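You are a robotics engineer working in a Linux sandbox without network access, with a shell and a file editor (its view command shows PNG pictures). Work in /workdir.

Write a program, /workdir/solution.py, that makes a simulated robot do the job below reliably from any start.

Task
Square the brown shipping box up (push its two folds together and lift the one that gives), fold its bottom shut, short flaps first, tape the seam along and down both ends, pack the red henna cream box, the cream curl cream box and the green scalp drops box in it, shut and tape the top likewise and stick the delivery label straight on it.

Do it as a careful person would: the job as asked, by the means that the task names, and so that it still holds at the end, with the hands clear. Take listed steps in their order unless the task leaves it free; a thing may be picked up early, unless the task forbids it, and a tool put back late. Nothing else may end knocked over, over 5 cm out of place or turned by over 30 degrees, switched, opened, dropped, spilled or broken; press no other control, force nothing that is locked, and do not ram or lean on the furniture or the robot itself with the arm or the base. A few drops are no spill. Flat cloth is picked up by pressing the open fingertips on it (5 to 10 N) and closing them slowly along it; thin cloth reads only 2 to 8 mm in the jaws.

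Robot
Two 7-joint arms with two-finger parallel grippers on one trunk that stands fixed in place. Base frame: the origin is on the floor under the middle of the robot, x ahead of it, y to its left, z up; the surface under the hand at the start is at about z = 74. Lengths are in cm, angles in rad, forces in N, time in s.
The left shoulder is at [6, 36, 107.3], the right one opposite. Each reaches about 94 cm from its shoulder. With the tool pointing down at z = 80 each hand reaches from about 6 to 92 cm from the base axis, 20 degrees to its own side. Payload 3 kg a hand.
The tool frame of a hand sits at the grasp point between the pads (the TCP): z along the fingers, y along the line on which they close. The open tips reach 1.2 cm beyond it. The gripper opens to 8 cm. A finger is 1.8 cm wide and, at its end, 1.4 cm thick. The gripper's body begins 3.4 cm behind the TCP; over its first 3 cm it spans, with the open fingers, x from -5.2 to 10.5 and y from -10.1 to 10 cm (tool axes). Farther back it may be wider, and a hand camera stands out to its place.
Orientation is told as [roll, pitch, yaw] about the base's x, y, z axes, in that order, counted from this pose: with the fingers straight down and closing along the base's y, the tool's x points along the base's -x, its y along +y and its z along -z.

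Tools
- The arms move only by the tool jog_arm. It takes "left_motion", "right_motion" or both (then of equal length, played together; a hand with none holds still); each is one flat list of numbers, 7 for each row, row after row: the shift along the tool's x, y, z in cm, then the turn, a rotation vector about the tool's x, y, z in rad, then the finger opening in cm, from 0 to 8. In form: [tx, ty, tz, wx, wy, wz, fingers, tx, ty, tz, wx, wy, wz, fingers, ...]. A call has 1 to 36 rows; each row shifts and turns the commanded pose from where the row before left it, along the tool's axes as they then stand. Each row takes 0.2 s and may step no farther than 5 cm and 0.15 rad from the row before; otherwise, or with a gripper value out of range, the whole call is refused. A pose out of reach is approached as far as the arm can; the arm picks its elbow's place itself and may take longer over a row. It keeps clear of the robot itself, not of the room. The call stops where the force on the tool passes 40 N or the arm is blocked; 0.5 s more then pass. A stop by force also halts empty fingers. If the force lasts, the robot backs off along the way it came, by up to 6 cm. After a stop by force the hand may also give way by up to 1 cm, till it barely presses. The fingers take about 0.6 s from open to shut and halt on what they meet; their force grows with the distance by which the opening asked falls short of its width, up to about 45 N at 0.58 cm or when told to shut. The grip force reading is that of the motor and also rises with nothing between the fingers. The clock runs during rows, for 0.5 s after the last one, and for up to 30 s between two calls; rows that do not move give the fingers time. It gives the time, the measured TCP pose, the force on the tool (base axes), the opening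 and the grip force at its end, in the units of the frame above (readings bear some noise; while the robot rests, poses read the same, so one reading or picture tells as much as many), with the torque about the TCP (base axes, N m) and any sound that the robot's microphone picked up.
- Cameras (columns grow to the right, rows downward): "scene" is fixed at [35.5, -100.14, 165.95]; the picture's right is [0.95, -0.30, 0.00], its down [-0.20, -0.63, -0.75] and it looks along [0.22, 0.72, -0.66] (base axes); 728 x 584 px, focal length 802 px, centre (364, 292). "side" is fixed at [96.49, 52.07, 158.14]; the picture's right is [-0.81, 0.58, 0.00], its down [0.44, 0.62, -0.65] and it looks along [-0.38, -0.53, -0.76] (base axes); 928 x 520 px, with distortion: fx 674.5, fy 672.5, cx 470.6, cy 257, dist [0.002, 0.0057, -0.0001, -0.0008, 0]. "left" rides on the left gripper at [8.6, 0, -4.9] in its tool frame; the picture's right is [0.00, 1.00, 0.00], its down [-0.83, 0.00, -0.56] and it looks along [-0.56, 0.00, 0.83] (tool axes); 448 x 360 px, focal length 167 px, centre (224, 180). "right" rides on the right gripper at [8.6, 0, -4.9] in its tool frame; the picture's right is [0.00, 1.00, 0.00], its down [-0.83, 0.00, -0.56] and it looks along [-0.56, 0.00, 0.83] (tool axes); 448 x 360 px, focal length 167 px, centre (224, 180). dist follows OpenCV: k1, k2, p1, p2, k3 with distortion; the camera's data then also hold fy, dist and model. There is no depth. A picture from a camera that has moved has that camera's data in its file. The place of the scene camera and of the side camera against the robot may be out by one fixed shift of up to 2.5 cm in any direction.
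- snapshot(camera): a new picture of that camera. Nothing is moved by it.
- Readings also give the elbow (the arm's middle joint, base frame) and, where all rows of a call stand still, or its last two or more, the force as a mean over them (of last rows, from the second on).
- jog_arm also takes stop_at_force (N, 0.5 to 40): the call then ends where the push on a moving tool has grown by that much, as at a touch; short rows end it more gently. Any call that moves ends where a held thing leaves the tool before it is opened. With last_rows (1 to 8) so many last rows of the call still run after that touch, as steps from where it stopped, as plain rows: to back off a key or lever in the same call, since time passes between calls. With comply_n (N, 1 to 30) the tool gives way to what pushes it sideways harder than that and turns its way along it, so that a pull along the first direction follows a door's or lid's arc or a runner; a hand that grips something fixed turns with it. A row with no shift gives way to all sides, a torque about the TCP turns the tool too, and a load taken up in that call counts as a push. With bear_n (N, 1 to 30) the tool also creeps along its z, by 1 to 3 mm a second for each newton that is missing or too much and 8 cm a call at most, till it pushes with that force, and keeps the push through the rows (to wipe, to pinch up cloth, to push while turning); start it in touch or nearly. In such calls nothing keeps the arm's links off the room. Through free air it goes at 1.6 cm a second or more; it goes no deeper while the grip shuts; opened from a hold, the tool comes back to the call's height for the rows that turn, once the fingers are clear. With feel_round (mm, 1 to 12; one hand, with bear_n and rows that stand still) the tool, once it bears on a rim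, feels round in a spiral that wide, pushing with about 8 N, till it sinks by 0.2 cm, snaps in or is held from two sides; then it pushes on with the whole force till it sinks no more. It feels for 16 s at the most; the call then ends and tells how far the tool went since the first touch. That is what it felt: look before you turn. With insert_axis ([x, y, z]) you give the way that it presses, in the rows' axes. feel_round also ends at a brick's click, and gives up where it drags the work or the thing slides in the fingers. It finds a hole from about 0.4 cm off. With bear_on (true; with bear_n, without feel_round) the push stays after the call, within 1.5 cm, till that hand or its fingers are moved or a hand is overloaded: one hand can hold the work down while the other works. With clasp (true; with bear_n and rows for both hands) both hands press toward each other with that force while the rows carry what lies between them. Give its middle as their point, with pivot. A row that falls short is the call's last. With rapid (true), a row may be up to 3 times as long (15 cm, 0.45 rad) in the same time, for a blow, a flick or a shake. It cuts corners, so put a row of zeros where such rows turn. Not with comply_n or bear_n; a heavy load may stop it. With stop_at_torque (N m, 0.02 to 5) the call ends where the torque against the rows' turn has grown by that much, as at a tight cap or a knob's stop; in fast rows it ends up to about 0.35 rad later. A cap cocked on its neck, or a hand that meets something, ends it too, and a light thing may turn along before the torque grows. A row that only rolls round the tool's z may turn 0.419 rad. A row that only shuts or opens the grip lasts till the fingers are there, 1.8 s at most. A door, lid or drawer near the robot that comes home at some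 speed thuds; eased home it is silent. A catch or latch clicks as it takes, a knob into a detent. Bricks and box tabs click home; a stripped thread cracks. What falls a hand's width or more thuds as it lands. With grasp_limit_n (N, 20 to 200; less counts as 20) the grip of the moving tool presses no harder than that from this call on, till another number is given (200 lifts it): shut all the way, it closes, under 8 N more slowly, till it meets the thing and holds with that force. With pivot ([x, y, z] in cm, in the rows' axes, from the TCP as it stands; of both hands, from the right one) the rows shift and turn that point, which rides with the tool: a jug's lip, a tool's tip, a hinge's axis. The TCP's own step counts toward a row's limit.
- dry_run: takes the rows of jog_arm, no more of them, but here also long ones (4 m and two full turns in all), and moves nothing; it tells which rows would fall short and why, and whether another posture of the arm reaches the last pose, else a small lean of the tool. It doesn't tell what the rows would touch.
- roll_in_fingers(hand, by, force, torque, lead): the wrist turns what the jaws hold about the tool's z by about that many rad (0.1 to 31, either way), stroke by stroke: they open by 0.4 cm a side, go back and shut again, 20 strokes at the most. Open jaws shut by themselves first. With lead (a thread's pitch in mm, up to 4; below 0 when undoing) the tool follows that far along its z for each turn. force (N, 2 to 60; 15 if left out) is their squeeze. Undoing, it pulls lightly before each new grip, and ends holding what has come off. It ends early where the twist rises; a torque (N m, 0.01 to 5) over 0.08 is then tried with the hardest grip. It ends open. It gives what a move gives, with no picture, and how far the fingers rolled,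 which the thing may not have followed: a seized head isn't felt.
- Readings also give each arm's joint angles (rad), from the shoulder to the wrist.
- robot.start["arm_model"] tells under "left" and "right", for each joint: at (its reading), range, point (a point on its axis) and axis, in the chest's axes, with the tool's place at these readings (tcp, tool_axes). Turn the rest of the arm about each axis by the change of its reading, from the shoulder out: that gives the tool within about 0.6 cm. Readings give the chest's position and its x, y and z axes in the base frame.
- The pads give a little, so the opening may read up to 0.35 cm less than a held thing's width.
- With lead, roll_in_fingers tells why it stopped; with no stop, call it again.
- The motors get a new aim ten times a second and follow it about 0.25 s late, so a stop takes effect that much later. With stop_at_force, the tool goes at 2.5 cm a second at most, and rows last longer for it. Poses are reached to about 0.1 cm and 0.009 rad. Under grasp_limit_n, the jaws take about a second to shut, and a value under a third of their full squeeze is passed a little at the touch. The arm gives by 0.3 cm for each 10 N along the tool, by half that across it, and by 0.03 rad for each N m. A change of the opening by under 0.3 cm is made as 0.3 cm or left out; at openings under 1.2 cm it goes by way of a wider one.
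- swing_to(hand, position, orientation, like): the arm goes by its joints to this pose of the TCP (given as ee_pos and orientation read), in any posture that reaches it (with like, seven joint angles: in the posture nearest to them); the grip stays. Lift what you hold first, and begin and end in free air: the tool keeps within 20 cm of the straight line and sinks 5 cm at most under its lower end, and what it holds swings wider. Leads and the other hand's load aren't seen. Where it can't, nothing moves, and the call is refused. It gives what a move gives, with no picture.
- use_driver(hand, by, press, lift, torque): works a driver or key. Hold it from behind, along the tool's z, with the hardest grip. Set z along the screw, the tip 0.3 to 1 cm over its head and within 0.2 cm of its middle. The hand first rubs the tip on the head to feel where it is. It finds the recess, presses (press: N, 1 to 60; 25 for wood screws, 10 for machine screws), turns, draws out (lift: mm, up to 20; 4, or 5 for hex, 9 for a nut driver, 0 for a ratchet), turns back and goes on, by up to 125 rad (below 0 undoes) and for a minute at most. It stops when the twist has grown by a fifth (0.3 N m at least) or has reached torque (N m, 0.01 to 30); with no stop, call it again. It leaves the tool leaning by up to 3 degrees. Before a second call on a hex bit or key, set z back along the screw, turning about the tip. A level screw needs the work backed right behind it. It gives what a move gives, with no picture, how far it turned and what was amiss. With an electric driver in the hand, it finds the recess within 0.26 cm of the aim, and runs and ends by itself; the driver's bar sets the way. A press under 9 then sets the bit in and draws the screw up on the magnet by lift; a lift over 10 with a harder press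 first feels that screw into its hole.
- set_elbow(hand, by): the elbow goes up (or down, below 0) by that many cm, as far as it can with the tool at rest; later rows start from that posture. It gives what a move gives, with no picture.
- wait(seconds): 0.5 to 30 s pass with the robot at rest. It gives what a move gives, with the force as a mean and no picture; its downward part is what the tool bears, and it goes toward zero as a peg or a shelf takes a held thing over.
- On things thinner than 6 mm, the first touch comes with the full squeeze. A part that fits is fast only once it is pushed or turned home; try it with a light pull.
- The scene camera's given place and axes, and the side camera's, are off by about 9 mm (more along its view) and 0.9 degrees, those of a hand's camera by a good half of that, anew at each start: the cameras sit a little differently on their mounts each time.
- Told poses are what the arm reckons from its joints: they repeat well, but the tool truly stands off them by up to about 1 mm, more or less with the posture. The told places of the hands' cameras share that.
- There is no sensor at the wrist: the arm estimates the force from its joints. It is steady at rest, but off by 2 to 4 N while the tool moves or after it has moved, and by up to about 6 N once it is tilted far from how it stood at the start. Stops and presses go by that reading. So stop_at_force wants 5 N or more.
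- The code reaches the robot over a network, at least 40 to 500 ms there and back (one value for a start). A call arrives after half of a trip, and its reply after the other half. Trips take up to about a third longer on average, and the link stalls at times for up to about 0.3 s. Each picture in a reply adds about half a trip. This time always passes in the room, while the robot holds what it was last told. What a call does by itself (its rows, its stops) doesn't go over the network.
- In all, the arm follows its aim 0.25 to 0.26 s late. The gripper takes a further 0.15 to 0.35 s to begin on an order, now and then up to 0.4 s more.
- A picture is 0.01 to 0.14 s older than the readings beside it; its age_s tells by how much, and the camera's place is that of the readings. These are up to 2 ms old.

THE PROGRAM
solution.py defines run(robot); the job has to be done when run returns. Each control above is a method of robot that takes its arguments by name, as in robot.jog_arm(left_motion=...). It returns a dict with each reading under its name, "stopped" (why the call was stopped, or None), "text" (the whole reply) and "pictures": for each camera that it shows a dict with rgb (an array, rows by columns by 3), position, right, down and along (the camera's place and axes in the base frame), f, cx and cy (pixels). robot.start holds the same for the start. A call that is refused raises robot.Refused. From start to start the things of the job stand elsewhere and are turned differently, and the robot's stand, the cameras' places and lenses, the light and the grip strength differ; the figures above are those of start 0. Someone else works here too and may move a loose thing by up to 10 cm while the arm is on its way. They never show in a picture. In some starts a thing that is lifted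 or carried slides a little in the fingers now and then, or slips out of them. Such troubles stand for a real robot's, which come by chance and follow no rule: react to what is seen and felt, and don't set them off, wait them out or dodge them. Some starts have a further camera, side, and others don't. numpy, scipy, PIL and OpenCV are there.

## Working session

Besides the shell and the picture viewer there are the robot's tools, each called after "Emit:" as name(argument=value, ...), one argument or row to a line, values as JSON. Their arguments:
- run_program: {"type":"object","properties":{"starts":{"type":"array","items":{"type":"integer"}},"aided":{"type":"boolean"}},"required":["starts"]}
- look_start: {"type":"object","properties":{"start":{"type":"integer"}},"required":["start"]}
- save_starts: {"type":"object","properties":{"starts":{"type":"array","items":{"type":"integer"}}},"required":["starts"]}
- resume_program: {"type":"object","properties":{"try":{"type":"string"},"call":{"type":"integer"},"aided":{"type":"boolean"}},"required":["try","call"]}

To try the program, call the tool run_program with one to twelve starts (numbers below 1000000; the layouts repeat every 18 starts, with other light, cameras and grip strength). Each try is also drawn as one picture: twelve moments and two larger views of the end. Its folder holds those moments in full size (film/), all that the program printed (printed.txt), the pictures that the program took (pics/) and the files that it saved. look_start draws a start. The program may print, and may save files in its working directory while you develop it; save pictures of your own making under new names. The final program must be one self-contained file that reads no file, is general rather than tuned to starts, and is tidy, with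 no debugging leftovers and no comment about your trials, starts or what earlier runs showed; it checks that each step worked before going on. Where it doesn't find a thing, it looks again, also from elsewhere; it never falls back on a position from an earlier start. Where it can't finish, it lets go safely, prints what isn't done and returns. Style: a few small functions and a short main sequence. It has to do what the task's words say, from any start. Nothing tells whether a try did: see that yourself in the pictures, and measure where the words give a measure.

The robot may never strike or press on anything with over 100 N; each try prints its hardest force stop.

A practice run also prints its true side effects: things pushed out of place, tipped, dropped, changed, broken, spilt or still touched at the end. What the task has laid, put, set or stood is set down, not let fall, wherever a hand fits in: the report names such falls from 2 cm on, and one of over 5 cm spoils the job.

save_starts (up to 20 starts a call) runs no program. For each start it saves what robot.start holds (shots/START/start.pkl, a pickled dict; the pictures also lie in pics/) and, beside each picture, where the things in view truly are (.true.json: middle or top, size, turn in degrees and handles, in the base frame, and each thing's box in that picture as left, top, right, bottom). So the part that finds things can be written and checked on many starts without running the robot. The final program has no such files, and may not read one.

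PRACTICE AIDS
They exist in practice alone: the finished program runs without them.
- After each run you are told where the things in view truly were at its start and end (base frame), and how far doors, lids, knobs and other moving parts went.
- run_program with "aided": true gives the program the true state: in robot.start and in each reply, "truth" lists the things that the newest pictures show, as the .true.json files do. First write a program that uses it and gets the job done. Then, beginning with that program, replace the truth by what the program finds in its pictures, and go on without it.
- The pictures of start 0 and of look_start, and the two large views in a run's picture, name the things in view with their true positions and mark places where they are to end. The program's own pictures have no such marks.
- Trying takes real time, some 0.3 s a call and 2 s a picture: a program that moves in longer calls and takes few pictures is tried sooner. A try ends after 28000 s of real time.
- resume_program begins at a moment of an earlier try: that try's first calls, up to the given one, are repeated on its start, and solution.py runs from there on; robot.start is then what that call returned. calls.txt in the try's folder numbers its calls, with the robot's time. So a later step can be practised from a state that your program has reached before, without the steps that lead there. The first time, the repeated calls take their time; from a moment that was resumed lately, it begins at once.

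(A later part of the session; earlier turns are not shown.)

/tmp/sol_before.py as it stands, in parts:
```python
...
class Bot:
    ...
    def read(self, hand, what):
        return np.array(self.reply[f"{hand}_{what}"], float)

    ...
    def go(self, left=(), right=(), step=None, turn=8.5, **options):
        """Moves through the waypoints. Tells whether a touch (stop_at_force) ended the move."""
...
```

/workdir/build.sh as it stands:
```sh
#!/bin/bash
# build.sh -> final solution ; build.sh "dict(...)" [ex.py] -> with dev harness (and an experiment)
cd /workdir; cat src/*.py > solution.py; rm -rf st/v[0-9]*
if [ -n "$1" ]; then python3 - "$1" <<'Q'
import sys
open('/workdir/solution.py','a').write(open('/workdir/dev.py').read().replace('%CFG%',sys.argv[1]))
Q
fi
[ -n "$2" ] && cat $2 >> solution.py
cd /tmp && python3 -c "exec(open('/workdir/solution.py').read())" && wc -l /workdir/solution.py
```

View /workdir/x.png

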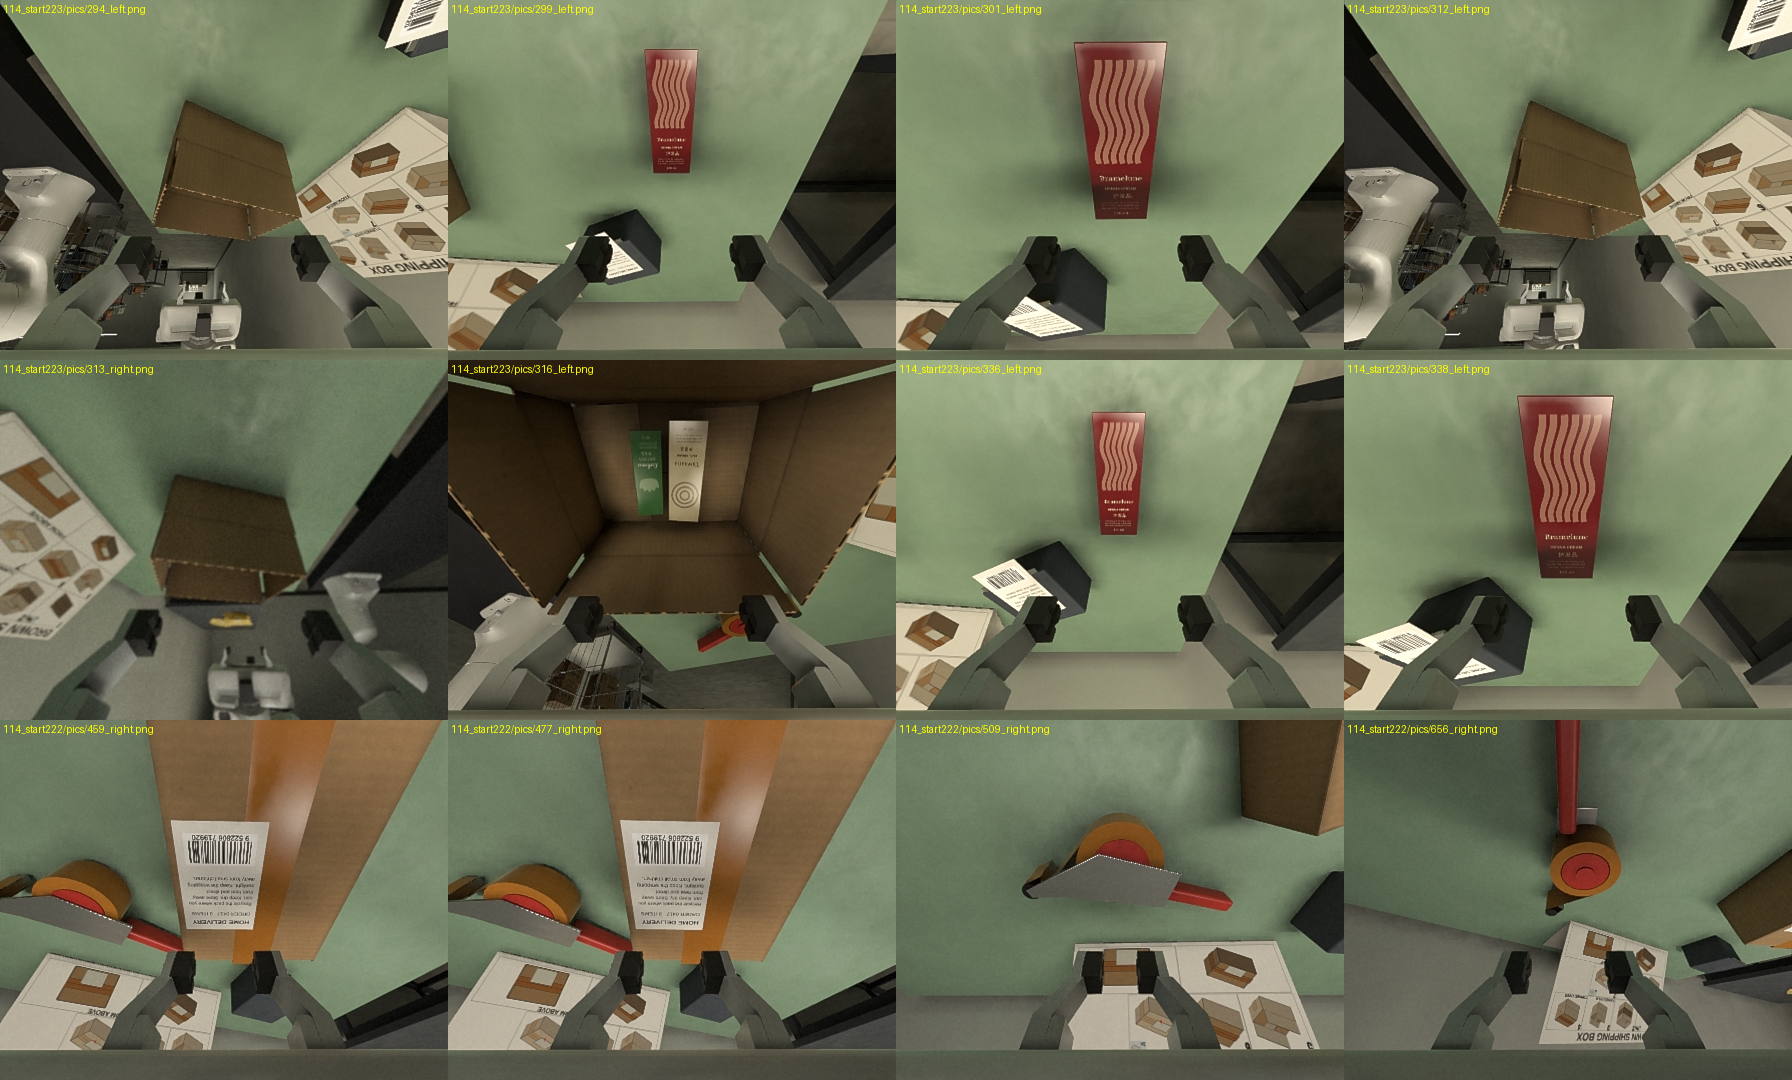

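```bash
cd /workdir && sed -n 172,330p src/e_steps.py; cat src/g_main.py
```

```text
    """Takes a carton with the left hand and lifts it."""
    (_, width, height), bot.depth = CARTONS[name], depth
    bot.go(right=bot.above("right", HOME["right"], 0))
    for _ in range(3):
        if not choose_grasp(bot, name)[1]:
            slide(bot, "left", name, lambda: choose_nudge(bot, name), (0, 0, height), 4, 6, (14, 7))
        yaw = choose_grasp(bot, name)[0][2]
        grasp = close_in(bot, name, lambda: {"left": holding_carton(
            name, turned(bot.place[name], wrap(bot.place[name][2], yaw, 180)), depth)}, (16, 7.5))["left"]
        if choose_grasp(bot, name)[1]:
            break
    bot.go([(grasp[0] + (0, 0, depth + 2), *grasp[1:])], step=2.5)
    if bot.go([grasp], stop_at_force=7):
        raise Trouble(f"the fingers did not pass the {name} carton")
    bot.go([grip(0)] * 3, grasp_limit_n=20)
    if not height - .6 < bot.read("left", "finger_gap") < width + .6:       # it may have fallen on its side
        raise Trouble(f"the {name} carton was not gripped")
    if bot.attempt < 4 and off_centre(bot, name):                           # glare must not hold the job up for good
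        raise Trouble(f"the {name} carton is not gripped where it should be")
    bot.holding = name
    bot.go([bot.raised("left", TABLE + 14)], step=2.5)


def release(bot, hand, gap):
    bot.holding = None
    bot.go(**{hand: [grip(gap)] * 3})


def set_aside(bot, name):
    """Sets the carton in the hand down where it is out of the way."""
    pose = choose_parking(bot, name, bot.zone)
    position, yaw, gap = holding_carton(name, pose, bot.depth)
    bot.go([bot.raised("left", bot.rim + 15 if bot.rim else TABLE + (12 if "flat" in bot.place else 23))], step=2.5)
    bot.go(bot.above("left", vec(*position[:2], bot.aim["left"][0][2]), yaw) + [(position + (0, 0, 2.5), None, None)], step=3)
    bot.go([(position, None, None)], stop_at_force=6)
    release(bot, "left", gap)
    bot.place[name] = pose
    bot.go([bot.raised("left", TABLE + 18)])
    find(bot, name, bot.look("left"))


def clear_zone(bot):
    """Sets the cartons that lie in the work zone aside."""
    for _ in range(6):
        in_way = [name for name in CARTONS if crowding(clearance(bot.zone), bot.place[name], carton_print(name), .7)]
        if not in_way:
            return
        name = max(in_way, key=lambda name: bot.place[name][1] + 99 * choose_grasp(bot, name)[1])
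        pick(bot, name, .9)
        set_aside(bot, name)
    raise Trouble("the cartons could not be set aside")


def make_room(bot):
    """Clears the way and slides the flat box to where it can be squared up."""
    if bot.attempt:
        find_again(bot, ["flat", *CARTONS])
    for _ in range(4):
        path = choose_flat_path(bot)
        there = norm((path[-1] - path[0]) * (1, 1, .3)) < 1.8
        bot.zone = work_zone(bot, path[:1] if there else path)
        clear_zone(bot)
        if there:
            return
        bot.go(bot.above("left", HOME["left"], 0))
        slide(bot, "right", "flat", lambda: choose_flat_path(bot), (3, 0, 1.4), 8, 12, (24, 14))
    raise Trouble("the flat box could not be brought into place")


# ---------------------------------------------------------------- squaring up

PUSHES = [(0, 1.15), (8, 1.1), (14, .7), (20, .4), (30, .2), (40, .1), *[(angle, 0) for angle in range(50, 91, 10)]]


def lying(bot):
    """The frame of the box on its side, as that of the flat box, and how far it stands open."""
    if "flat" in bot.place:
        return Frame(*bot.place["flat"], TABLE), 0
    *pose, skew = bot.place["box"][:4]
    return Frame(*Frame(*pose).world((8.5 - WALL * sin(skew), 0, 0))[:2], pose[2], TABLE), 90 - skew


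def bend_flap(bot, flat):
    """While the right hand holds the box open, the end of the left hand's body bends a short flap in."""
    def bending(angle, back=0.):
        return flat.tip(vec(-21.5 - back, -5.7, 3.5) + rz(angle) @ (0, -6.5, 0), down(90 + 1.25 * angle), (0, -10.1, 0))

    # Leaning a little past square, with the right hand's body settled on its edge, the box stays open without the left hand.
    bot.go(right=[flat(2.7, 0, 14.8), flat(2.7, 0, 14.1), flat(3.3, 0, 13.5)], step=.3)
    bot.go(right=[grip(5)] * 5, bear_n=20, bear_on=True)
    bot.go(right=[flat(4.1, 0, 13.4), grip(5)], step=.1, bear_n=22, bear_on=True)
    bot.go([flat(-27.8, 0, 4.5)], step=.12)
    bot.go([flat(-28.5, 0, 5.2), flat(-33.5, 0, 8), flat(-34, -12.4, 8, down(90), 0), flat(-33.5, -12.2, 5.5)])
    if bot.go([bending(0, 1.5)], stop_at_force=12):
        raise Trouble("something lies beside the flap")
    bot.go([bending(0)])
    bot.go([bending(angle) for angle in range(10, 61, 10)] + [grip(0)] * 5, step=.7)
    bot.go([bending(30, 1), bending(0, 2)], step=1.5)
    bot.go([flat(-34, -12, 27)], [flat(5.5, 0, 16.5), flat(10, 0, 27)], step=2)
    bot.take_pose("right")


def square_up(bot):
    """Pushes the folds together, lifts the one that gives, and bends a short flap in to keep the box open."""
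    def pushing(side, angle, push, height=0):
        """As the box opens, the body of the left hand takes over from its fingers, and rises to keep the wrist clear."""
        rise, sunk = max(angle - 50, 0) / 20, 0 if was_flat else 1.2
        x, z = ((-20.5 + push - max(.8, 5.2 - ((5 + rise) * cos(angle) - .3) / max(sin(angle), .1)), 1.5 + rise) if side > 0 else
                (4.35 + 17 * cos(angle) - push, max(1.5, .9 + 17 * sin(angle) - max(rise / 2, sunk))))
        return lying(bot)[0](x, 0, z + height, down(90 - 90 * side), 5)

    if bot.attempt:
        flat = lying(bot)[0]
        bot.zone |= covered((*flat.origin[:2], flat.yaw), SQUARING_FINGERS)
        find_again(bot, CARTONS)
        clear_zone(bot)
    was_flat = "flat" in bot.place
    if was_flat:
        close_in(bot, "flat", lambda: {hand: (pushing(SIDE[hand], 0, -1.2)[0], bot.place["flat"][2] + 90 - 90 * SIDE[hand], 5)
                                       for hand in HANDS}, (24, 16))
    else:
        find_box(bot)
        bot.both(pushing, [(lying(bot)[1], -3, 22)])
    flat, opened = lying(bot)
    bot.both(pushing, [(opened, -2, 6)], step=2)
    if bot.both(pushing, [(opened, -1.5)], stop_at_force=10):
        raise Trouble("something lies beside the box")
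    bot.place.pop("flat", None)
    bot.place["box"] = vec(*flat.world((-8.5 + WALL * cos(opened), 0, 0))[:2], flat.yaw, 90 - opened, 0, 0, 0, 0)
    try:
        bot.both(pushing, [(opened, np.interp(opened, *zip(*PUSHES)))], step=.5)
        bot.both(pushing, [step for step in PUSHES if step[0] > opened], step=.8)
        bot.place["box"] = vec(*flat.world((-8.5, 0, 0))[:2], flat.yaw, 12, 26, 0, 0, 0)
        bend_flap(bot, flat)
    except Trouble:
        bot.go(right=[flat(23, 0, 17)])     # lets the box sink back in its place
        raise
    find_box(bot)
    if bot.place["box"][3] > 24:
        raise Trouble("the box did not stay open")


def stand_up(bot):
    """Takes the open box by a bottom flap and stands it on its top flaps."""
    def carrying(centre, yaw, height, pitch):
        return Frame(*centre, yaw, TABLE + height)(*rx(-pitch) @ vec(0, -11.55, rise), rx(90 - pitch) @ down())

    if bot.attempt:
        find_box(bot, (None, ON_FLAPS))
        if bot.rim:
            return
        if bot.place["box"][3] > 24:
            square_up(bot)
    middle, yaw, rise = bot.place["box"][:2], bot.place["box"][2], WALL * cos(bot.place["box"][3])
    top = Frame(*middle, yaw, TABLE + 2 * rise + .3)
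    bot.go(bot.above("left", top.world((-13, -15.5, 17)), yaw, 6), bot.above("right", HOME["right"], 0))
    bot.go([top(-14, -13.5, 12, rx(60) @ down()), top(-14, -16, 0, rx(90) @ down()), top(0, -16, 0)])
    bot.go([top(0, -11.55, 0)], step=2)
    bot.go([grip(0)] * 3, grasp_limit_n=200)


# ---------------------------------------------------------------- the job

def let_go(bot):
    """Sets down what is held and takes the hands clear."""
    if bot.holding in CARTONS:
        set_aside(bot, bot.holding)
    elif bot.holding in ("gun", "fallen gun"):
        with suppress(Trouble):
            bot.go([bot.raised("left", bot.rim + 16)], [(bot.aim["right"][0] + (0, 0, 9), None, None)], step=2)
        bot.home(*HANDS)
        put_gun_back(bot)
    elif bot.holding == "label":
        lay_label(bot)
    elif bot.holding:
        hand = "left" if bot.holding == "box" else "right"
        bot.go(**{hand: [(vec(*bot.aim[hand][0][:2], TABLE + 3), None, None)]}, stop_at_force=7)
        release(bot, hand, 8)
    bot.holding = None
    with suppress(Trouble):
        bot.go(*[[grip(min(bot.read(hand, "finger_gap") + 1.2, 8))] * 3 for hand in HANDS])
    with suppress(Trouble):
        bot.go(*[[(position - 5 * axes[:, 2], None, None)] for position, axes, _ in bot.aim.values()], step=1.5)
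    with suppress(Trouble):
        bot.go(*[[bot.raised(hand, TABLE + 34), grip(8)] for hand in HANDS], step=3)
    bot.home(*HANDS)


def attempt(bot, name, step):
    """Tries a step up to eight times, letting go after each failure. Tells whether it worked."""
    for bot.attempt in range(8):
        for action in (step, let_go, let_go):
            try:
                action(bot)
                if action is step:
                    return True
                break
            except (Trouble, bot.robot.Refused) as trouble:
                print(f"Trouble with {name}: {trouble}")
    return False


STEPS = [("finding the things", survey), ("making room", make_room), ("squaring up", square_up), ("standing the box", stand_up),
         ("folding the bottom", fold_flaps), ("taping the bottom", tape), ("turning the box over", turn_over),
         *[(f"packing the {name} carton", lambda bot, name=name: pack_carton(bot, name)) for name in SLOTS],
         ("folding the top", fold_flaps), ("taping the top", tape), ("the label", stick_label),
         ("putting the tape gun back", restore_gun), ("taking the hands clear", let_go)]


def run(robot):
    bot = Bot(robot)
    for number, step in enumerate(STEPS):
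        if not attempt(bot, *step):
            print("Not done:", ", ".join(name for name, _ in STEPS[number:]))
            return
```

```bash
cd /workdir && cat src/a_base.py src/b_motion.py
```

```text
"""Squares up a shipping box, tapes its bottom, packs three cartons, tapes its top and labels it.

Lengths are in cm, angles in degrees, forces in N. Things are found with the two hand cameras.
"""
import itertools
import re
from contextlib import suppress

import cv2
import numpy as np
from numpy.linalg import norm
from scipy.ndimage import distance_transform_edt, map_coordinates
from scipy.optimize import least_squares
from scipy.spatial.transform import Rotation

HANDS = ("left", "right")
SIDE = {"left": 1, "right": -1}
SHOULDER = {"left": (6, 36), "right": (6, -36)}
HOME = {"left": np.array([48., 25, 108]), "right": np.array([48., -48, 108])}
WRIST = {"left": -75, "right": 53}      # the middle of the range of yaws with the fingers down
TABLE = 74.0
END, WALL = 12.2, 8.68                  # from the middle of the box to its end walls and long walls
UPRIGHT, ON_FLAPS = 84.25, 92.65        # the height of the box's rim
CARTONS = {"green": (11.0, 3.8, 3.6), "cream": (13.0, 4.6, 3.8), "red": (14.0, 5.2, 3.6)}
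THINGS = (*CARTONS, "flat", "label", "gun")


class Trouble(Exception):
    """A step did not work."""


# ---------------------------------------------------------------- geometry

def vec(*values):
    return np.array(values, float)


def sin(angle):
    return np.sin(np.radians(angle))


def cos(angle):
    return np.cos(np.radians(angle))


def rot(rotvec):
    return Rotation.from_rotvec(rotvec).as_matrix()


def spin(before, after):
    return Rotation.from_matrix(before.T @ after).as_rotvec()


def rx(angle):
    return rot([np.radians(angle), 0, 0])


def ry(angle):
    return rot([0, np.radians(angle), 0])


def rz(angle):
    return rot([0, 0, np.radians(angle)])


def down(yaw=0):
    """Tool axes with the fingers down. At yaw 0 they close along y and the camera looks toward +x."""
    return rz(yaw) @ np.diag([-1., 1, -1])


def wrap(angle, around=0, period=360):
    return (angle - around + period / 2) % period - period / 2 + around


def block(xs, ys, zs):
    return np.array(list(itertools.product(xs, ys, zs)), float)


class Frame:
    """A level frame. Calling it turns a tool pose given in it into a waypoint."""

    def __init__(self, x, y, yaw, z=0.):
        self.origin, self.yaw, self.axes = vec(x, y, z), yaw, rz(yaw)

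    def __call__(self, x, y, z, axes=None, gap=None):
        return self.world(vec(x, y, z)), None if axes is None else self.axes @ axes, gap

    def tip(self, point, axes, part, gap=None):
        """The waypoint that brings a part of the tool to a point."""
        return self(*(vec(*point) - axes @ vec(*part)), axes, gap)

    def world(self, points):
        return self.origin + np.asarray(points) @ self.axes.T

    def local(self, points):
        return (np.asarray(points) - self.origin) @ self.axes


# ---------------------------------------------------------------- moving and looking

def grip(gap):
    return None, None, gap


def heading(hand, axes):
    """The yaw of a hand whose fingers point down, within the range of its wrist."""
    return wrap(np.degrees(np.arctan2(-axes[1, 0], -axes[0, 0])), WRIST[hand])


def interpolate(aims, routes, step, turn):
    """Cuts routes that are played together into poses at most step cm and turn degrees apart."""
    poses = []
    for waypoints in itertools.zip_longest(*routes.values(), fillvalue=grip(None)):
        ends = {hand: [old if new is None else new for old, new in zip(aims[hand], waypoint)]
                for hand, waypoint in zip(routes, waypoints)}
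        moves = {hand: (ends[hand][0] - aims[hand][0], spin(aims[hand][1], ends[hand][1])) for hand in routes}
        count = int(max(max(norm(shift) / step, np.degrees(norm(twist)) / turn) for shift, twist in moves.values()) + .999) or 1
        poses += [{hand: (aims[hand][0] + t * shift, aims[hand][1] @ rot(t * twist), ends[hand][2])
                   for hand, (shift, twist) in moves.items()} for t in np.arange(1, count + 1) / count]
        aims = ends
    return poses


class Bot:
    """The robot, and what it has learnt of the room. A waypoint is (position, axes, gap); None keeps a value."""

    def __init__(self, robot):
        self.robot, self.reply = robot, robot.start
        self.aim = {hand: (*self.pose(hand), 8.) for hand in HANDS}
        self.holding, self.attempt, self.gun_astray = None, 0, False
        self.colour, self.mount = {}, {hand: np.zeros(6) for hand in HANDS}
        self.place, self.rim, self.depth = {}, None, 0
        self.work = self.taping = self.zone = self.table = self.room = self.bare = None

    def read(self, hand, what):
        return np.array(self.reply[f"{hand}_{what}"], float)

    def pose(self, hand):
        return self.read(hand, "ee_pos"), Rotation.from_euler("xyz", self.read(hand, "orientation")).as_matrix() @ down()

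    def take_pose(self, *hands):
        """Goes on from where the hands are, after the robot has changed their aim by itself."""
        for hand in hands:
            self.aim[hand] = (*self.pose(hand), self.aim[hand][2])

    def go(self, left=(), right=(), step=None, turn=8.5, **options):
        """Moves through the waypoints. Tells whether a touch (stop_at_force) ended the move."""
        step = step or (.35 if "stop_at_force" in options else 4)
        routes = {hand: route for hand, route in zip(HANDS, (left, right)) if route}
        poses = interpolate(self.aim, routes, step, turn)
        while poses:
            rows = {hand + "_motion": [] for hand in routes}
            for pose in poses[:36]:
                for hand, (position, axes, gap) in pose.items():
                    before, turned, _ = self.aim[hand]
                    rows[hand + "_motion"] += map(float, (*(position - before) @ turned, *spin(turned, axes), gap))
                self.aim.update(pose)
            self.reply = self.robot.jog_arm(**rows, **options)
            stop, text = self.reply["stopped"] or "", self.reply["text"]
            missed = max(norm(self.pose(hand)[0] - self.aim[hand][0]) for hand in routes)
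            self.take_pose(*(HANDS if stop else routes if "out of reach" in text else ()))
            if "held thing" in stop and not self.holding:
                poses = poses[min(int(re.search(r"row (\d+)", text).group(1)), len(poses)) - 1:]
            elif "held thing" in stop:
                lost, self.holding = self.holding, None
                raise Trouble(f"the {lost} slipped out of the hand")
            elif stop and ("stop_at_force" not in options or "its limit" in stop):
                raise Trouble(stop)
            elif stop:
                return True
            elif "out of reach" in text and missed > 2:
                raise Trouble("a pose is out of reach")
            else:
                poses = poses[36:]
            poses = interpolate(self.aim, {hand: [pose[hand] for pose in poses] for hand in routes}, step + .3, turn + .05)
        return False

    def both(self, waypoint, values, **options):
        """Moves the hands as a pair: waypoint takes the hand's side and one of the values."""
        return self.go(*[[waypoint(SIDE[hand], *value) for value in values] for hand in HANDS], **options)

    def above(self, hand, position, yaw, gap=None):
        """A route to a pose with the fingers down, or as near as the arm reaches, that turns the wrist within its range."""
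        (here, axes, _), out = self.aim[hand], vec(*position[:2] - SHOULDER[hand], 0)
        position = position - out * max(1 - (8 + np.sqrt(71.9 ** 2 - (position[2] - 86.3) ** 2)) / norm(out), 0)
        return [((here + position) / 2, down((heading(hand, axes) + yaw) / 2), gap), (position, down(yaw), gap)]

    def raised(self, hand, height):
        return vec(*self.aim[hand][0][:2], max(height, self.aim[hand][0][2])), None, None

    def swing(self, hand, position, axes, like):
        orientation = Rotation.from_matrix(axes @ down()).as_euler("xyz")
        self.reply = self.robot.swing_to(hand=hand, position=position.tolist(), orientation=orientation.tolist(), like=like)
        self.take_pose(hand)
        if self.reply["stopped"]:
            raise Trouble(self.reply["stopped"])

    def home(self, *hands):
        for hand in hands:
            self.swing(hand, HOME[hand], down(), [.2, 0, 0, 2.2, 0, .9, .1])

    def wait(self, seconds):
        self.reply = self.robot.wait(seconds=seconds)

    def picture(self, hand):
        position, axes = self.pose(hand)
        return {**self.robot.snapshot(camera=hand)["pictures"][hand], "fingertips": position + axes @ (1, 0, 1.2)}

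    def look(self, *hands):
        return [View(hand, self.picture(hand), self.colour[hand], self.mount[hand]) for hand in hands]
```

```bash
cd /workdir && python3 - <<'E'
p='src/e_steps.py'; s=open(p).read()
old="    if bot.go([grasp], stop_at_force=7):\n"
new="    if bot.go([grasp], step=.15, stop_at_force=7):\n"
assert s.count(old)==1 or s.count(new)==1
open(p,'w').write(s.replace(old,new))
E
./build.sh && python3 -m py_compile solution.py && rm -rf bak/src_115 && cp -r src bak/src_115 && diff /tmp/sol_before.py solution.py; grep -n -E "truth|open\(|pickle|TODO|debug" solution.py
```

```text
1446 /workdir/solution.py
845c845
<     if bot.go([grasp], stop_at_force=7):
---
>     if bot.go([grasp], step=.15, stop_at_force=7):
```

Emit:
run_program(
  starts=[224,225,226,227,228,229],
)

```text
start 224: the program ran to its end; ended at 838 s after 439 calls; force stops 1, the hardest at 40 N; side effects: none; picture: runs/115_start224/film.png
truly, at the start (base frame, cm): brown shipping box middle [62.8, -25.0, 74.2], turned -142.0 degrees; red henna cream box middle [77.5, 14.9, 75.8], turned -92.0 degrees; brown shipping box inside top [60.0, -21.5, 82.8], turned -142.0 degrees; cream curl cream box middle [63.4, -0.2, 75.9], turned -105.0 degrees; green scalp drops box middle [59.2, 12.4, 75.8], turned 29.0 degrees; delivery label middle [89.0, -1.4, 81.5], turned -66.0 degrees; brown shipping box back bottom flap middle [43.6, -28.2, 75.2], turned to 0.0 degrees (shut 90.0, open 0.0); brown shipping box right bottom flap middle [41.1, -30.7, 74.5], turned to -0.0 degrees (shut 90.0, open 0.0); brown shipping box back wall middle [49.5, -35.6, 75.2], turned to 178.0 degrees (shut 90.0, open 0.0); brown shipping box right wall middle [46.7, -37.8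, 74.5], turned to 2.0 degrees (shut 90.0, open 0.0); brown shipping box back top flap middle [55.3, -42.9, 75.2], turned to 0.0 degrees (shut 90.0, open 0.0); brown shipping box front bottom flap middle [57.0, -17.7, 74.2], turned to 0.0 degrees (shut 90.0, open 0.0); brown shipping box right top flap middle [52.3, -44.8, 74.5], turned to -0.0 degrees (shut 90.0, open 0.0); brown shipping box left bottom flap middle [60.0, -15.8, 74.9], turned to 0.0 degrees (shut 90.0, open 0.0); brown shipping box left wall middle [65.5, -22.9, 74.9], turned to 2.0 degrees (shut 90.0, open 0.0); brown shipping box front top flap middle [68.6, -32.4, 74.2], turned to 0.0 degrees (shut 90.0, open 0.0)
truly, at the end (base frame, cm): brown shipping box middle [49.8, -24.1, 79.2], turned 159.0 degrees; red henna cream box middle [53.1, -15.9, 80.1], turned 160.0 degrees; brown shipping box inside top [52.9, -16.0, 74.8], turned 159.0 degrees; cream curl cream box middle [55.0, -16.6, 76.5], turned 158.0 degrees; green scalp drops box middle [50.1, -14.9, 76.4], turned -20.0 degrees; delivery label middle [51.3, -19.6, 84.5], turned -111.0 degrees; brown shipping box front top flap middle [51.3, -20.0, 84.3], turned to 90.2 degrees (shut 90.0, open 0.0); brown shipping box left top flap middle [60.1, -18.7, 83.9], turned to 89.9 degrees (shut 90.0, open 0.0); brown shipping box right top flap middle [45.4, -13.1, 83.9], turned to 89.9 degrees (shut 90.0, open 0.0); brown shipping box left wall middle [64.2, -20.2, 79.2], turned to 89.3 degrees (shut 90.0, open 0.0); red tape gun middle [72.8, -62.1, 76.9], turned 12.0 degrees; brown shipping box back top flap middle [54.2, -11.8, 84.3], turned to 90.2 degrees (shut 90.0, open 0.0); brown shipping box front bottom flap middle [51.3, -20.0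, 74.2], turned to 90.0 degrees (shut 90.0, open 0.0); brown shipping box back wall middle [55.8, -7.8, 79.2], turned to 90.7 degrees (shut 90.0, open 0.0)
truly, parts that move: brown shipping box back bottom flap turns from 90 (shut) to 0 (open) degrees: 0 at the start, -7.6 to 90.4 on the way, 90 at the end; brown shipping box right bottom flap turns from 90 (shut) to 0 (open) degrees: -0 at the start, -0 to 145.3 on the way, 89.7 at the end; brown shipping box back wall turns from 90 (shut) to 0 (open) degrees: 178 at the start, 80.2 to 178 on the way, 90.7 at the end; brown shipping box right wall turns from 90 (shut) to 0 (open) degrees: 2 at the start, 2 to 99.8 on the way, 89.3 at the end; brown shipping box back top flap turns from 90 (shut) to 0 (open) degrees: 0 at the start, -0.1 to 90.3 on the way, 90.2 at the end; brown shipping box front bottom flap turns from 90 (shut) to 0 (open) degrees: 0 at the start, -4.3 to 90.3 on the way, 90 at the end; brown shipping box right top flap turns from 90 (shut) to 0 (open) degrees: -0 at the start, -0 to 145 on the way, 89.9 at the end; brown shipping box left bottom flap turns from 90 (shut) to 0 (open) degrees: 0 at the start, 0 to 143.3 on the way, 89.7 at the end
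Trouble with making room: stopped in row 10 (left hand): the force on the tool passed its limit at 40 N (the readings are from after the stop); the commanded pose is now the measured one

start 225: the program ran to its end; ended at 860 s after 387 calls; force stops 0; side effects: none; picture: runs/115_start225/film.png
truly, at the start (base frame, cm): red henna cream box middle [57.2, 6.6, 75.8], turned 89.0 degrees; brown shipping box inside top [67.4, -10.9, 82.8], turned -119.0 degrees; cream curl cream box middle [58.1, 18.9, 75.9], turned -94.0 degrees; green scalp drops box middle [55.3, 30.1, 75.8], turned -72.0 degrees; delivery label middle [78.4, 14.7, 81.5], turned -72.0 degrees; brown shipping box back bottom flap middle [54.9, -23.4, 75.2], turned to 0.0 degrees (shut 90.0, open 0.0); brown shipping box back wall middle [63.1, -27.9, 75.2], turned to 178.0 degrees (shut 90.0, open 0.0); brown shipping box right bottom flap middle [53.5, -26.6, 74.5], turned to -0.0 degrees (shut 90.0, open 0.0); brown shipping box right wall middle [61.4, -31.0, 74.5], turned to 2.0 degrees (shut 90.0, open 0.0); brown shipping box front bottom flap middle [63.1, -8.5, 74.2], turned to 0.0 degrees (shut 90.0, open 0.0); brown shipping box back top flap middle [71.3, -32.4, 75.2], turned to 0.0 degrees (shut 90.0, open 0.0); brown shipping box left bottom flap middle [65.1, -5.6, 74.9], turned to 0.0 degrees (shut 90.0, open 0.0); brown shipping box right top flap middle [69.2, -35.3, 74.5], turned to -0.0 degrees (shut 90.0, open 0.0); brown shipping box left wall middle [73.0, -10.0, 74.9], turned to 2.0 degrees (shut 90.0, open 0.0); brown shipping box front top flap middle [79.5, -17.6, 74.2], turned to 0.0 degrees (shut 90.0, open 0.0); brown shipping box left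 top flap middle [80.9, -14.3, 74.9], turned to 0.0 degrees (shut 90.0, open 0.0)
truly, at the end (base frame, cm): brown shipping box middle [59.3, -22.8, 79.2], turned -149.0 degrees; red henna cream box middle [54.6, -15.2, 80.1], turned 32.0 degrees; brown shipping box inside top [54.8, -15.4, 74.8], turned -149.0 degrees; cream curl cream box middle [56.6, -14.2, 76.5], turned -151.0 degrees; green scalp drops box middle [52.1, -16.8, 76.4], turned 31.0 degrees; delivery label middle [56.9, -18.8, 84.5], turned -59.0 degrees; brown shipping box right top flap middle [47.9, -19.5, 83.9], turned to 90.0 degrees (shut 90.0, open 0.0); brown shipping box front top flap middle [57.1, -19.1, 84.3], turned to 90.2 degrees (shut 90.0, open 0.0); brown shipping box right wall middle [44.2, -21.8, 79.2], turned to 88.5 degrees (shut 90.0, open 0.0); red tape gun middle [73.0, -48.9, 76.9], turned 33.0 degrees; brown shipping box back top flap middle [52.2, -11.9, 84.3], turned to 90.2 degrees (shut 90.0, open 0.0); brown shipping box back wall middle [50.0, -8.2, 79.2], turned to 91.5 degrees (shut 90.0, open 0.0)
truly, parts that move: brown shipping box back bottom flap turns from 90 (shut) to 0 (open) degrees: 0 at the start, -6.9 to 90.5 on the way, 90 at the end; brown shipping box back wall turns from 90 (shut) to 0 (open) degrees: 178 at the start, 80.6 to 178 on the way, 91.5 at the end; brown shipping box right bottom flap turns from 90 (shut) to 0 (open) degrees: -0 at the start, -0 to 147.6 on the way, 89.7 at the end; brown shipping box right wall turns from 90 (shut) to 0 (open) degrees: 2 at the start, 2 to 99.4 on the way, 88.5 at the end; brown shipping box front bottom flap turns from 90 (shut) to 0 (open) degrees: 0 at the start, -4.6 to 90.4 on the way,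 90 at the end; brown shipping box back top flap turns from 90 (shut) to 0 (open) degrees: 0 at the start, -0.5 to 90.3 on the way, 90.2 at the end; brown shipping box left bottom flap turns from 90 (shut) to 0 (open) degrees: 0 at the start, 0 to 144.9 on the way, 89.7 at the end; brown shipping box right top flap turns from 90 (shut) to 0 (open) degrees: -0 at the start, -0 to 146.9 on the way, 90 at the end

start 226: the program ran to its end; ended at 1080 s after 518 calls; force stops 0; side effects: none; picture: runs/115_start226/film.png
truly, at the start (base frame, cm): brown shipping box middle [57.6, -13.2, 74.2], turned -75.0 degrees; red henna cream box middle [57.1, 4.3, 75.8], turned -89.0 degrees; brown shipping box inside top [53.3, -14.4, 82.8], turned -75.0 degrees; cream curl cream box middle [52.4, 17.6, 75.9], turned 50.0 degrees; green scalp drops box middle [67.0, 35.8, 75.8], turned 93.0 degrees; delivery label middle [76.6, 8.7, 81.5], turned -55.0 degrees; brown shipping box left wall middle [56.7, -9.8, 74.9], turned to 2.0 degrees (shut 90.0, open 0.0); brown shipping box front bottom flap middle [48.5, -15.7, 74.2], turned to 0.0 degrees (shut 90.0, open 0.0); brown shipping box left bottom flap middle [48.0, -12.2, 74.9], turned to 0.0 degrees (shut 90.0, open 0.0); brown shipping box back wall middle [62.0, -29.7, 75.2], turned to 178.0 degrees (shut 90.0, open 0.0); brown shipping box back bottom flap middle [52.9, -32.1, 75.2], turned to 0.0 degrees (shut 90.0, open 0.0); brown shipping box front top flap middle [66.7, -10.8, 74.2], turned to 0.0 degrees (shut 90.0, open 0.0); brown shipping box left top flap middle [65.4, -7.5, 74.9], turned to 0.0 degrees (shut 90.0, open 0.0); brown shipping box right wall middle [62.9, -33.1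, 74.5], turned to 2.0 degrees (shut 90.0, open 0.0); brown shipping box right bottom flap middle [54.2, -35.4, 74.5], turned to -0.0 degrees (shut 90.0, open 0.0); brown shipping box back top flap middle [71.0, -27.3, 75.2], turned to 0.0 degrees (shut 90.0, open 0.0)
truly, at the end (base frame, cm): brown shipping box middle [56.4, -27.2, 79.2], turned -176.0 degrees; red henna cream box middle [55.5, -18.3, 80.1], turned -175.0 degrees; brown shipping box inside top [55.8, -18.5, 74.8], turned -176.0 degrees; cream curl cream box middle [57.9, -18.0, 76.5], turned 3.0 degrees; green scalp drops box middle [52.6, -18.5, 76.4], turned 4.0 degrees; delivery label middle [55.6, -22.7, 84.5], turned -86.0 degrees; brown shipping box front top flap middle [56.1, -22.9, 84.3], turned to 90.2 degrees (shut 90.0, open 0.0); brown shipping box right top flap middle [47.8, -19.0, 83.9], turned to 89.9 degrees (shut 90.0, open 0.0); red tape gun middle [68.7, -48.9, 76.9], turned 4.0 degrees; brown shipping box right wall middle [43.5, -19.4, 79.2], turned to 88.9 degrees (shut 90.0, open 0.0); brown shipping box left top flap middle [63.5, -18.0, 83.9], turned to 89.9 degrees (shut 90.0, open 0.0); brown shipping box back top flap middle [55.1, -14.2, 84.3], turned to 90.2 degrees (shut 90.0, open 0.0); brown shipping box front bottom flap middle [56.1, -22.9, 74.2], turned to 90.0 degrees (shut 90.0, open 0.0)
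truly, parts that move: brown shipping box left wall turns from 90 (shut) to 0 (open) degrees: 2 at the start, 2 to 99.9 on the way, 88.9 at the end; brown shipping box front bottom flap turns from 90 (shut) to 0 (open) degrees: 0 at the start, -4 to 90.3 on the way, 90 at the end; brown shipping box left bottom flap turns from 90 (shut) to 0 (open) degrees: 0 at the start, 0 to 146.1 on the way, 89.7 at the end; brown shipping box back wall turns from 90 (shut) to 0 (open) degrees: 178 at the start, 80.1 to 178 on the way, 91.1 at the end; brown shipping box back bottom flap turns from 90 (shut) to 0 (open) degrees: 0 at the start, -8 to 90.4 on the way, 90 at the end; brown shipping box front top flap turns from 90 (shut) to 0 (open) degrees: 0 at the start, -1.6 to 90.3 on the way, 90.2 at the end; brown shipping box left top flap turns from 90 (shut) to 0 (open) degrees: 0 at the start, -0.1 to 147 on the way, 89.9 at the end; brown shipping box right wall turns from 90 (shut) to 0 (open) degrees: 2 at the start, 2 to 99.9 on the way, 88.9 at the end
Trouble with taping the bottom: the gun slipped out of the hand
Trouble with packing the cream carton: the cream slipped out of the hand

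start 227: the program ran to its end; ended at 779 s after 410 calls; force stops 0; side effects: none; picture: runs/115_start227/film.png
truly, at the start (base frame, cm): brown shipping box middle [53.9, -17.8, 74.2], turned -80.0 degrees; red henna cream box middle [54.9, 1.4, 75.8], turned -98.0 degrees; brown shipping box inside top [49.5, -18.6, 82.8], turned -80.0 degrees; cream curl cream box middle [54.3, 10.4, 75.9], turned -87.0 degrees; green scalp drops box middle [60.0, 20.0, 75.8], turned -96.0 degrees; delivery label middle [74.9, 15.3, 81.5], turned -121.0 degrees; brown shipping box back wall middle [56.8, -34.5, 75.2], turned to 178.0 degrees (shut 90.0, open 0.0); brown shipping box back bottom flap middle [47.6, -36.2, 75.2], turned to 0.0 degrees (shut 90.0, open 0.0); brown shipping box right wall middle [57.5, -38.0, 74.5], turned to 2.0 degrees (shut 90.0, open 0.0); brown shipping box back top flap middle [66.1, -32.9, 75.2], turned to 0.0 degrees (shut 90.0, open 0.0); brown shipping box right bottom flap middle [48.6, -39.6, 74.5], turned to -0.0 degrees (shut 90.0, open 0.0); brown shipping box left wall middle [53.3, -14.3, 74.9], turned to 2.0 degrees (shut 90.0, open 0.0); brown shipping box front bottom flap middle [44.6, -19.4, 74.2], turned to 0.0 degrees (shut 90.0, open 0.0); brown shipping box right top flap middle [66.3, -36.4, 74.5], turned to -0.0 degrees (shut 90.0, open 0.0); brown shipping box left bottom flap middle [44.4, -15.9, 74.9], turned to 0.0 degrees (shut 90.0, open 0.0); brown shipping box front top flap middle [63.1, -16.2, 74.2], turned to 0.0 degrees (shut 90.0, open 0.0)
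truly, at the end (base frame, cm): brown shipping box middle [59.0, -23.3, 79.2], turned -151.0 degrees; red henna cream box middle [54.6, -15.3, 80.1], turned -150.0 degrees; brown shipping box inside top [54.8, -15.7, 74.8], turned -151.0 degrees; cream curl cream box middle [56.5, -14.3, 76.5], turned -151.0 degrees; green scalp drops box middle [52.2, -17.0, 76.4], turned -151.0 degrees; delivery label middle [56.9, -19.2, 84.5], turned -60.0 degrees; brown shipping box right top flap middle [47.8, -19.5, 83.9], turned to 90.0 degrees (shut 90.0, open 0.0); brown shipping box front top flap middle [56.9, -19.5, 84.3], turned to 90.2 degrees (shut 90.0, open 0.0); brown shipping box right wall middle [44.1, -21.7, 79.2], turned to 89.3 degrees (shut 90.0, open 0.0); red tape gun middle [73.2, -54.7, 76.9], turned 0.0 degrees; brown shipping box back top flap middle [52.5, -12.0, 84.3], turned to 90.2 degrees (shut 90.0, open 0.0); label feeder middle [77.2, 14.0, 77.7], turned -121.0 degrees; brown shipping box right bottom flap middle [47.8, -19.5, 74.5], turned to 89.7 degrees (shut 90.0, open 0.0); brown shipping box back wall middle [50.4, -8.2, 79.2], turned to 90.7 degrees (shut 90.0, open 0.0)
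truly, parts that move: brown shipping box back wall turns from 90 (shut) to 0 (open) degrees: 178 at the start, 80.5 to 178 on the way, 90.7 at the end; brown shipping box back bottom flap turns from 90 (shut) to 0 (open) degrees: 0 at the start, -7.2 to 90.5 on the way, 90 at the end; brown shipping box right wall turns from 90 (shut) to 0 (open) degrees: 2 at the start, 2 to 99.5 on the way, 89.3 at the end; brown shipping box back top flap turns from 90 (shut) to 0 (open) degrees: 0 at the start, -2.7 to 90.3 on the way, 90.2 at the end; brown shipping box right bottom flap turns from 90 (shut) to 0 (open) degrees: -0 at the start, -0 to 146.9 on the way, 89.7 at the end; brown shipping box left wall turns from 90 (shut) to 0 (open) degrees: 2 at the start, 2 to 99.5 on the way, 89.3 at the end; brown shipping box front bottom flap turns from 90 (shut) to 0 (open) degrees: 0 at the start, -4.4 to 90.4 on the way, 90 at the end; brown shipping box right top flap turns from 90 (shut) to 0 (open) degrees: -0 at the start, -0 to 145.7 on the way, 90 at the end
Trouble with the label: it found no way there; nothing moved

start 228: the program ran to its end; ended at 738 s after 380 calls; force stops 0; side effects: none; picture: runs/115_start228/film.png
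truly, at the start (base frame, cm): brown shipping box middle [54.1, -9.4, 74.2], turned -71.0 degrees; red henna cream box middle [65.4, 13.2, 75.8], turned -95.0 degrees; brown shipping box inside top [49.9, -10.9, 82.8], turned -71.0 degrees; cream curl cream box middle [37.2, 13.4, 75.9], turned -18.0 degrees; green scalp drops box middle [67.4, 26.5, 75.8], turned 94.0 degrees; delivery label middle [79.1, 12.4, 81.5], turned -90.0 degrees; brown shipping box back wall middle [59.7, -25.5, 75.2], turned to 178.0 degrees (shut 90.0, open 0.0); brown shipping box back top flap middle [68.6, -22.4, 75.2], turned to 0.0 degrees (shut 90.0, open 0.0); brown shipping box right wall middle [60.9, -28.8, 74.5], turned to 2.0 degrees (shut 90.0, open 0.0); brown shipping box back bottom flap middle [50.9, -28.6, 75.2], turned to 0.0 degrees (shut 90.0, open 0.0); brown shipping box right top flap middle [69.4, -25.8, 74.5], turned to -0.0 degrees (shut 90.0, open 0.0); brown shipping box right bottom flap middle [52.4, -31.8, 74.5], turned to -0.0 degrees (shut 90.0, open 0.0); brown shipping box left wall middle [52.9, -6.1, 74.9], turned to 2.0 degrees (shut 90.0, open 0.0); brown shipping box front top flap middle [63.0, -6.3, 74.2], turned to 0.0 degrees (shut 90.0, open 0.0); label feeder middle [81.7, 12.4, 77.7], turned -90.0 degrees; brown shipping box left top flap middle [61.4, -3.1, 74.9], turned to 0.0 degrees (shut 90.0, open 0.0)
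truly, at the end (base frame, cm): brown shipping box middle [59.2, -22.9, 79.2], turned -150.0 degrees; red henna cream box middle [54.7, -15.2, 80.1], turned -149.0 degrees; brown shipping box inside top [54.8, -15.4, 74.8], turned -150.0 degrees; cream curl cream box middle [56.3, -14.2, 76.5], turned 29.0 degrees; green scalp drops box middle [52.1, -17.0, 76.4], turned -150.0 degrees; delivery label middle [56.6, -19.0, 84.5], turned -60.0 degrees; brown shipping box right top flap middle [47.9, -19.4, 83.9], turned to 90.0 degrees (shut 90.0, open 0.0); brown shipping box front top flap middle [57.0, -19.2, 84.3], turned to 90.2 degrees (shut 90.0, open 0.0); brown shipping box right wall middle [44.2, -21.6, 79.2], turned to 89.3 degrees (shut 90.0, open 0.0); brown shipping box back top flap middle [52.4, -11.7, 84.3], turned to 90.2 degrees (shut 90.0, open 0.0); brown shipping box back wall middle [50.2, -8.0, 79.2], turned to 90.7 degrees (shut 90.0, open 0.0)
truly, parts that move: brown shipping box back wall turns from 90 (shut) to 0 (open) degrees: 178 at the start, 79.7 to 178 on the way, 90.7 at the end; brown shipping box back top flap turns from 90 (shut) to 0 (open) degrees: 0 at the start, -1.6 to 90.3 on the way, 90.2 at the end; brown shipping box right wall turns from 90 (shut) to 0 (open) degrees: 2 at the start, 2 to 100.3 on the way, 89.3 at the end; brown shipping box back bottom flap turns from 90 (shut) to 0 (open) degrees: 0 at the start, -7.7 to 90.3 on the way, 90 at the end; brown shipping box right top flap turns from 90 (shut) to 0 (open) degrees: -0 at the start, -0 to 146.6 on the way, 90 at the end; brown shipping box right bottom flap turns from 90 (shut) to 0 (open) degrees: -0 at the start, -0 to 143.8 on the way, 89.7 at the end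; brown shipping box left wall turns from 90 (shut) to 0 (open) degrees: 2 at the start, 2 to 100.3 on the way, 89.3 at the end; brown shipping box front top flap turns from 90 (shut) to 0 (open) degrees: 0 at the start, -0.2 to 90.3 on the way, 90.2 at the end

start 229: the program ran to its end; ended at 986 s after 541 calls; force stops 0; side effects: none; picture: runs/115_start229/film.png
truly, at the start (base frame, cm): brown shipping box middle [59.2, -21.8, 74.2], turned -1.0 degrees; red henna cream box middle [48.0, 1.5, 75.8], turned 91.0 degrees; brown shipping box inside top [59.1, -26.3, 82.8], turned -1.0 degrees; cream curl cream box middle [72.3, 10.1, 75.9], turned -93.0 degrees; green scalp drops box middle [49.9, 19.4, 75.8], turned -23.0 degrees; delivery label middle [68.7, -0.5, 81.5], turned -88.0 degrees; brown shipping box left bottom flap middle [55.6, -30.8, 74.9], turned to 0.0 degrees (shut 90.0, open 0.0); brown shipping box left wall middle [55.7, -21.8, 74.9], turned to 2.0 degrees (shut 90.0, open 0.0); brown shipping box front bottom flap middle [59.1, -31.2, 74.2], turned to 0.0 degrees (shut 90.0, open 0.0); brown shipping box left top flap middle [55.8, -12.8, 74.9], turned to 0.0 degrees (shut 90.0, open 0.0); brown shipping box front top flap middle [59.3, -12.5, 74.2], turned to 0.0 degrees (shut 90.0, open 0.0); label feeder middle [71.3, -0.4, 77.7], turned -88.0 degrees; brown shipping box back bottom flap middle [76.1, -31.4, 75.2], turned to 0.0 degrees (shut 90.0, open 0.0); brown shipping box back wall middle [76.2, -22.0, 75.2], turned to 178.0 degrees (shut 90.0, open 0.0); brown shipping box right bottom flap middle [79.6, -31.1, 74.5], turned to -0.0 degrees (shut 90.0, open 0.0); brown shipping box back top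 flap middle [76.3, -12.7, 75.2], turned to 0.0 degrees (shut 90.0, open 0.0)
truly, at the end (base frame, cm): brown shipping box middle [51.0, -31.5, 79.2], turned 175.0 degrees; red henna cream box middle [51.9, -22.6, 80.1], turned -4.0 degrees; brown shipping box inside top [51.8, -22.8, 74.8], turned 175.0 degrees; cream curl cream box middle [54.1, -22.9, 76.5], turned 173.0 degrees; green scalp drops box middle [48.8, -22.6, 76.4], turned -5.0 degrees; delivery label middle [51.3, -27.0, 84.5], turned -96.0 degrees; brown shipping box front top flap middle [51.4, -27.2, 84.3], turned to 90.2 degrees (shut 90.0, open 0.0); brown shipping box right top flap middle [43.8, -22.0, 83.9], turned to 89.9 degrees (shut 90.0, open 0.0); brown shipping box left top flap middle [59.5, -23.6, 83.9], turned to 89.9 degrees (shut 90.0, open 0.0); brown shipping box back top flap middle [51.9, -18.4, 84.3], turned to 90.2 degrees (shut 90.0, open 0.0); brown shipping box front bottom flap middle [51.4, -27.2, 74.2], turned to 90.0 degrees (shut 90.0, open 0.0); brown shipping box right wall middle [39.5, -21.7, 79.2], turned to 88.8 degrees (shut 90.0, open 0.0); brown shipping box left wall middle [63.8, -23.9, 79.2], turned to 88.8 degrees (shut 90.0, open 0.0); brown shipping box right bottom flap middle [43.8, -22.0, 74.5], turned to 89.7 degrees (shut 90.0, open 0.0); brown shipping box left bottom flap middle [59.5, -23.6, 74.5], turned to 89.7 degrees (shut 90.0, open 0.0); red tape gun middle [71.7, -62.2, 76.9], turned 3.0 degrees
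truly, parts that move: brown shipping box left bottom flap turns from 90 (shut) to 0 (open) degrees: 0 at the start, 0 to 146.3 on the way, 89.7 at the end; brown shipping box left wall turns from 90 (shut) to 0 (open) degrees: 2 at the start, 2 to 99.5 on the way, 88.8 at the end; brown shipping box front bottom flap turns from 90 (shut) to 0 (open) degrees: 0 at the start, -4.2 to 90.5 on the way, 90 at the end; brown shipping box left top flap turns from 90 (shut) to 0 (open) degrees: 0 at the start, -0.9 to 146.3 on the way, 89.9 at the end; brown shipping box front top flap turns from 90 (shut) to 0 (open) degrees: 0 at the start, -1.5 to 90.3 on the way, 90.2 at the end; brown shipping box back bottom flap turns from 90 (shut) to 0 (open) degrees: 0 at the start, -7.7 to 90.5 on the way, 90 at the end; brown shipping box back wall turns from 90 (shut) to 0 (open) degrees: 178 at the start, 80.5 to 178 on the way, 91.2 at the end; brown shipping box right bottom flap turns from 90 (shut) to 0 (open) degrees: -0 at the start, -0.1 to 147.1 on the way, 89.7 at the end
Trouble with packing the cream carton: the cream slipped out of the hand
Trouble with packing the cream carton: a pose is out of reach
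```

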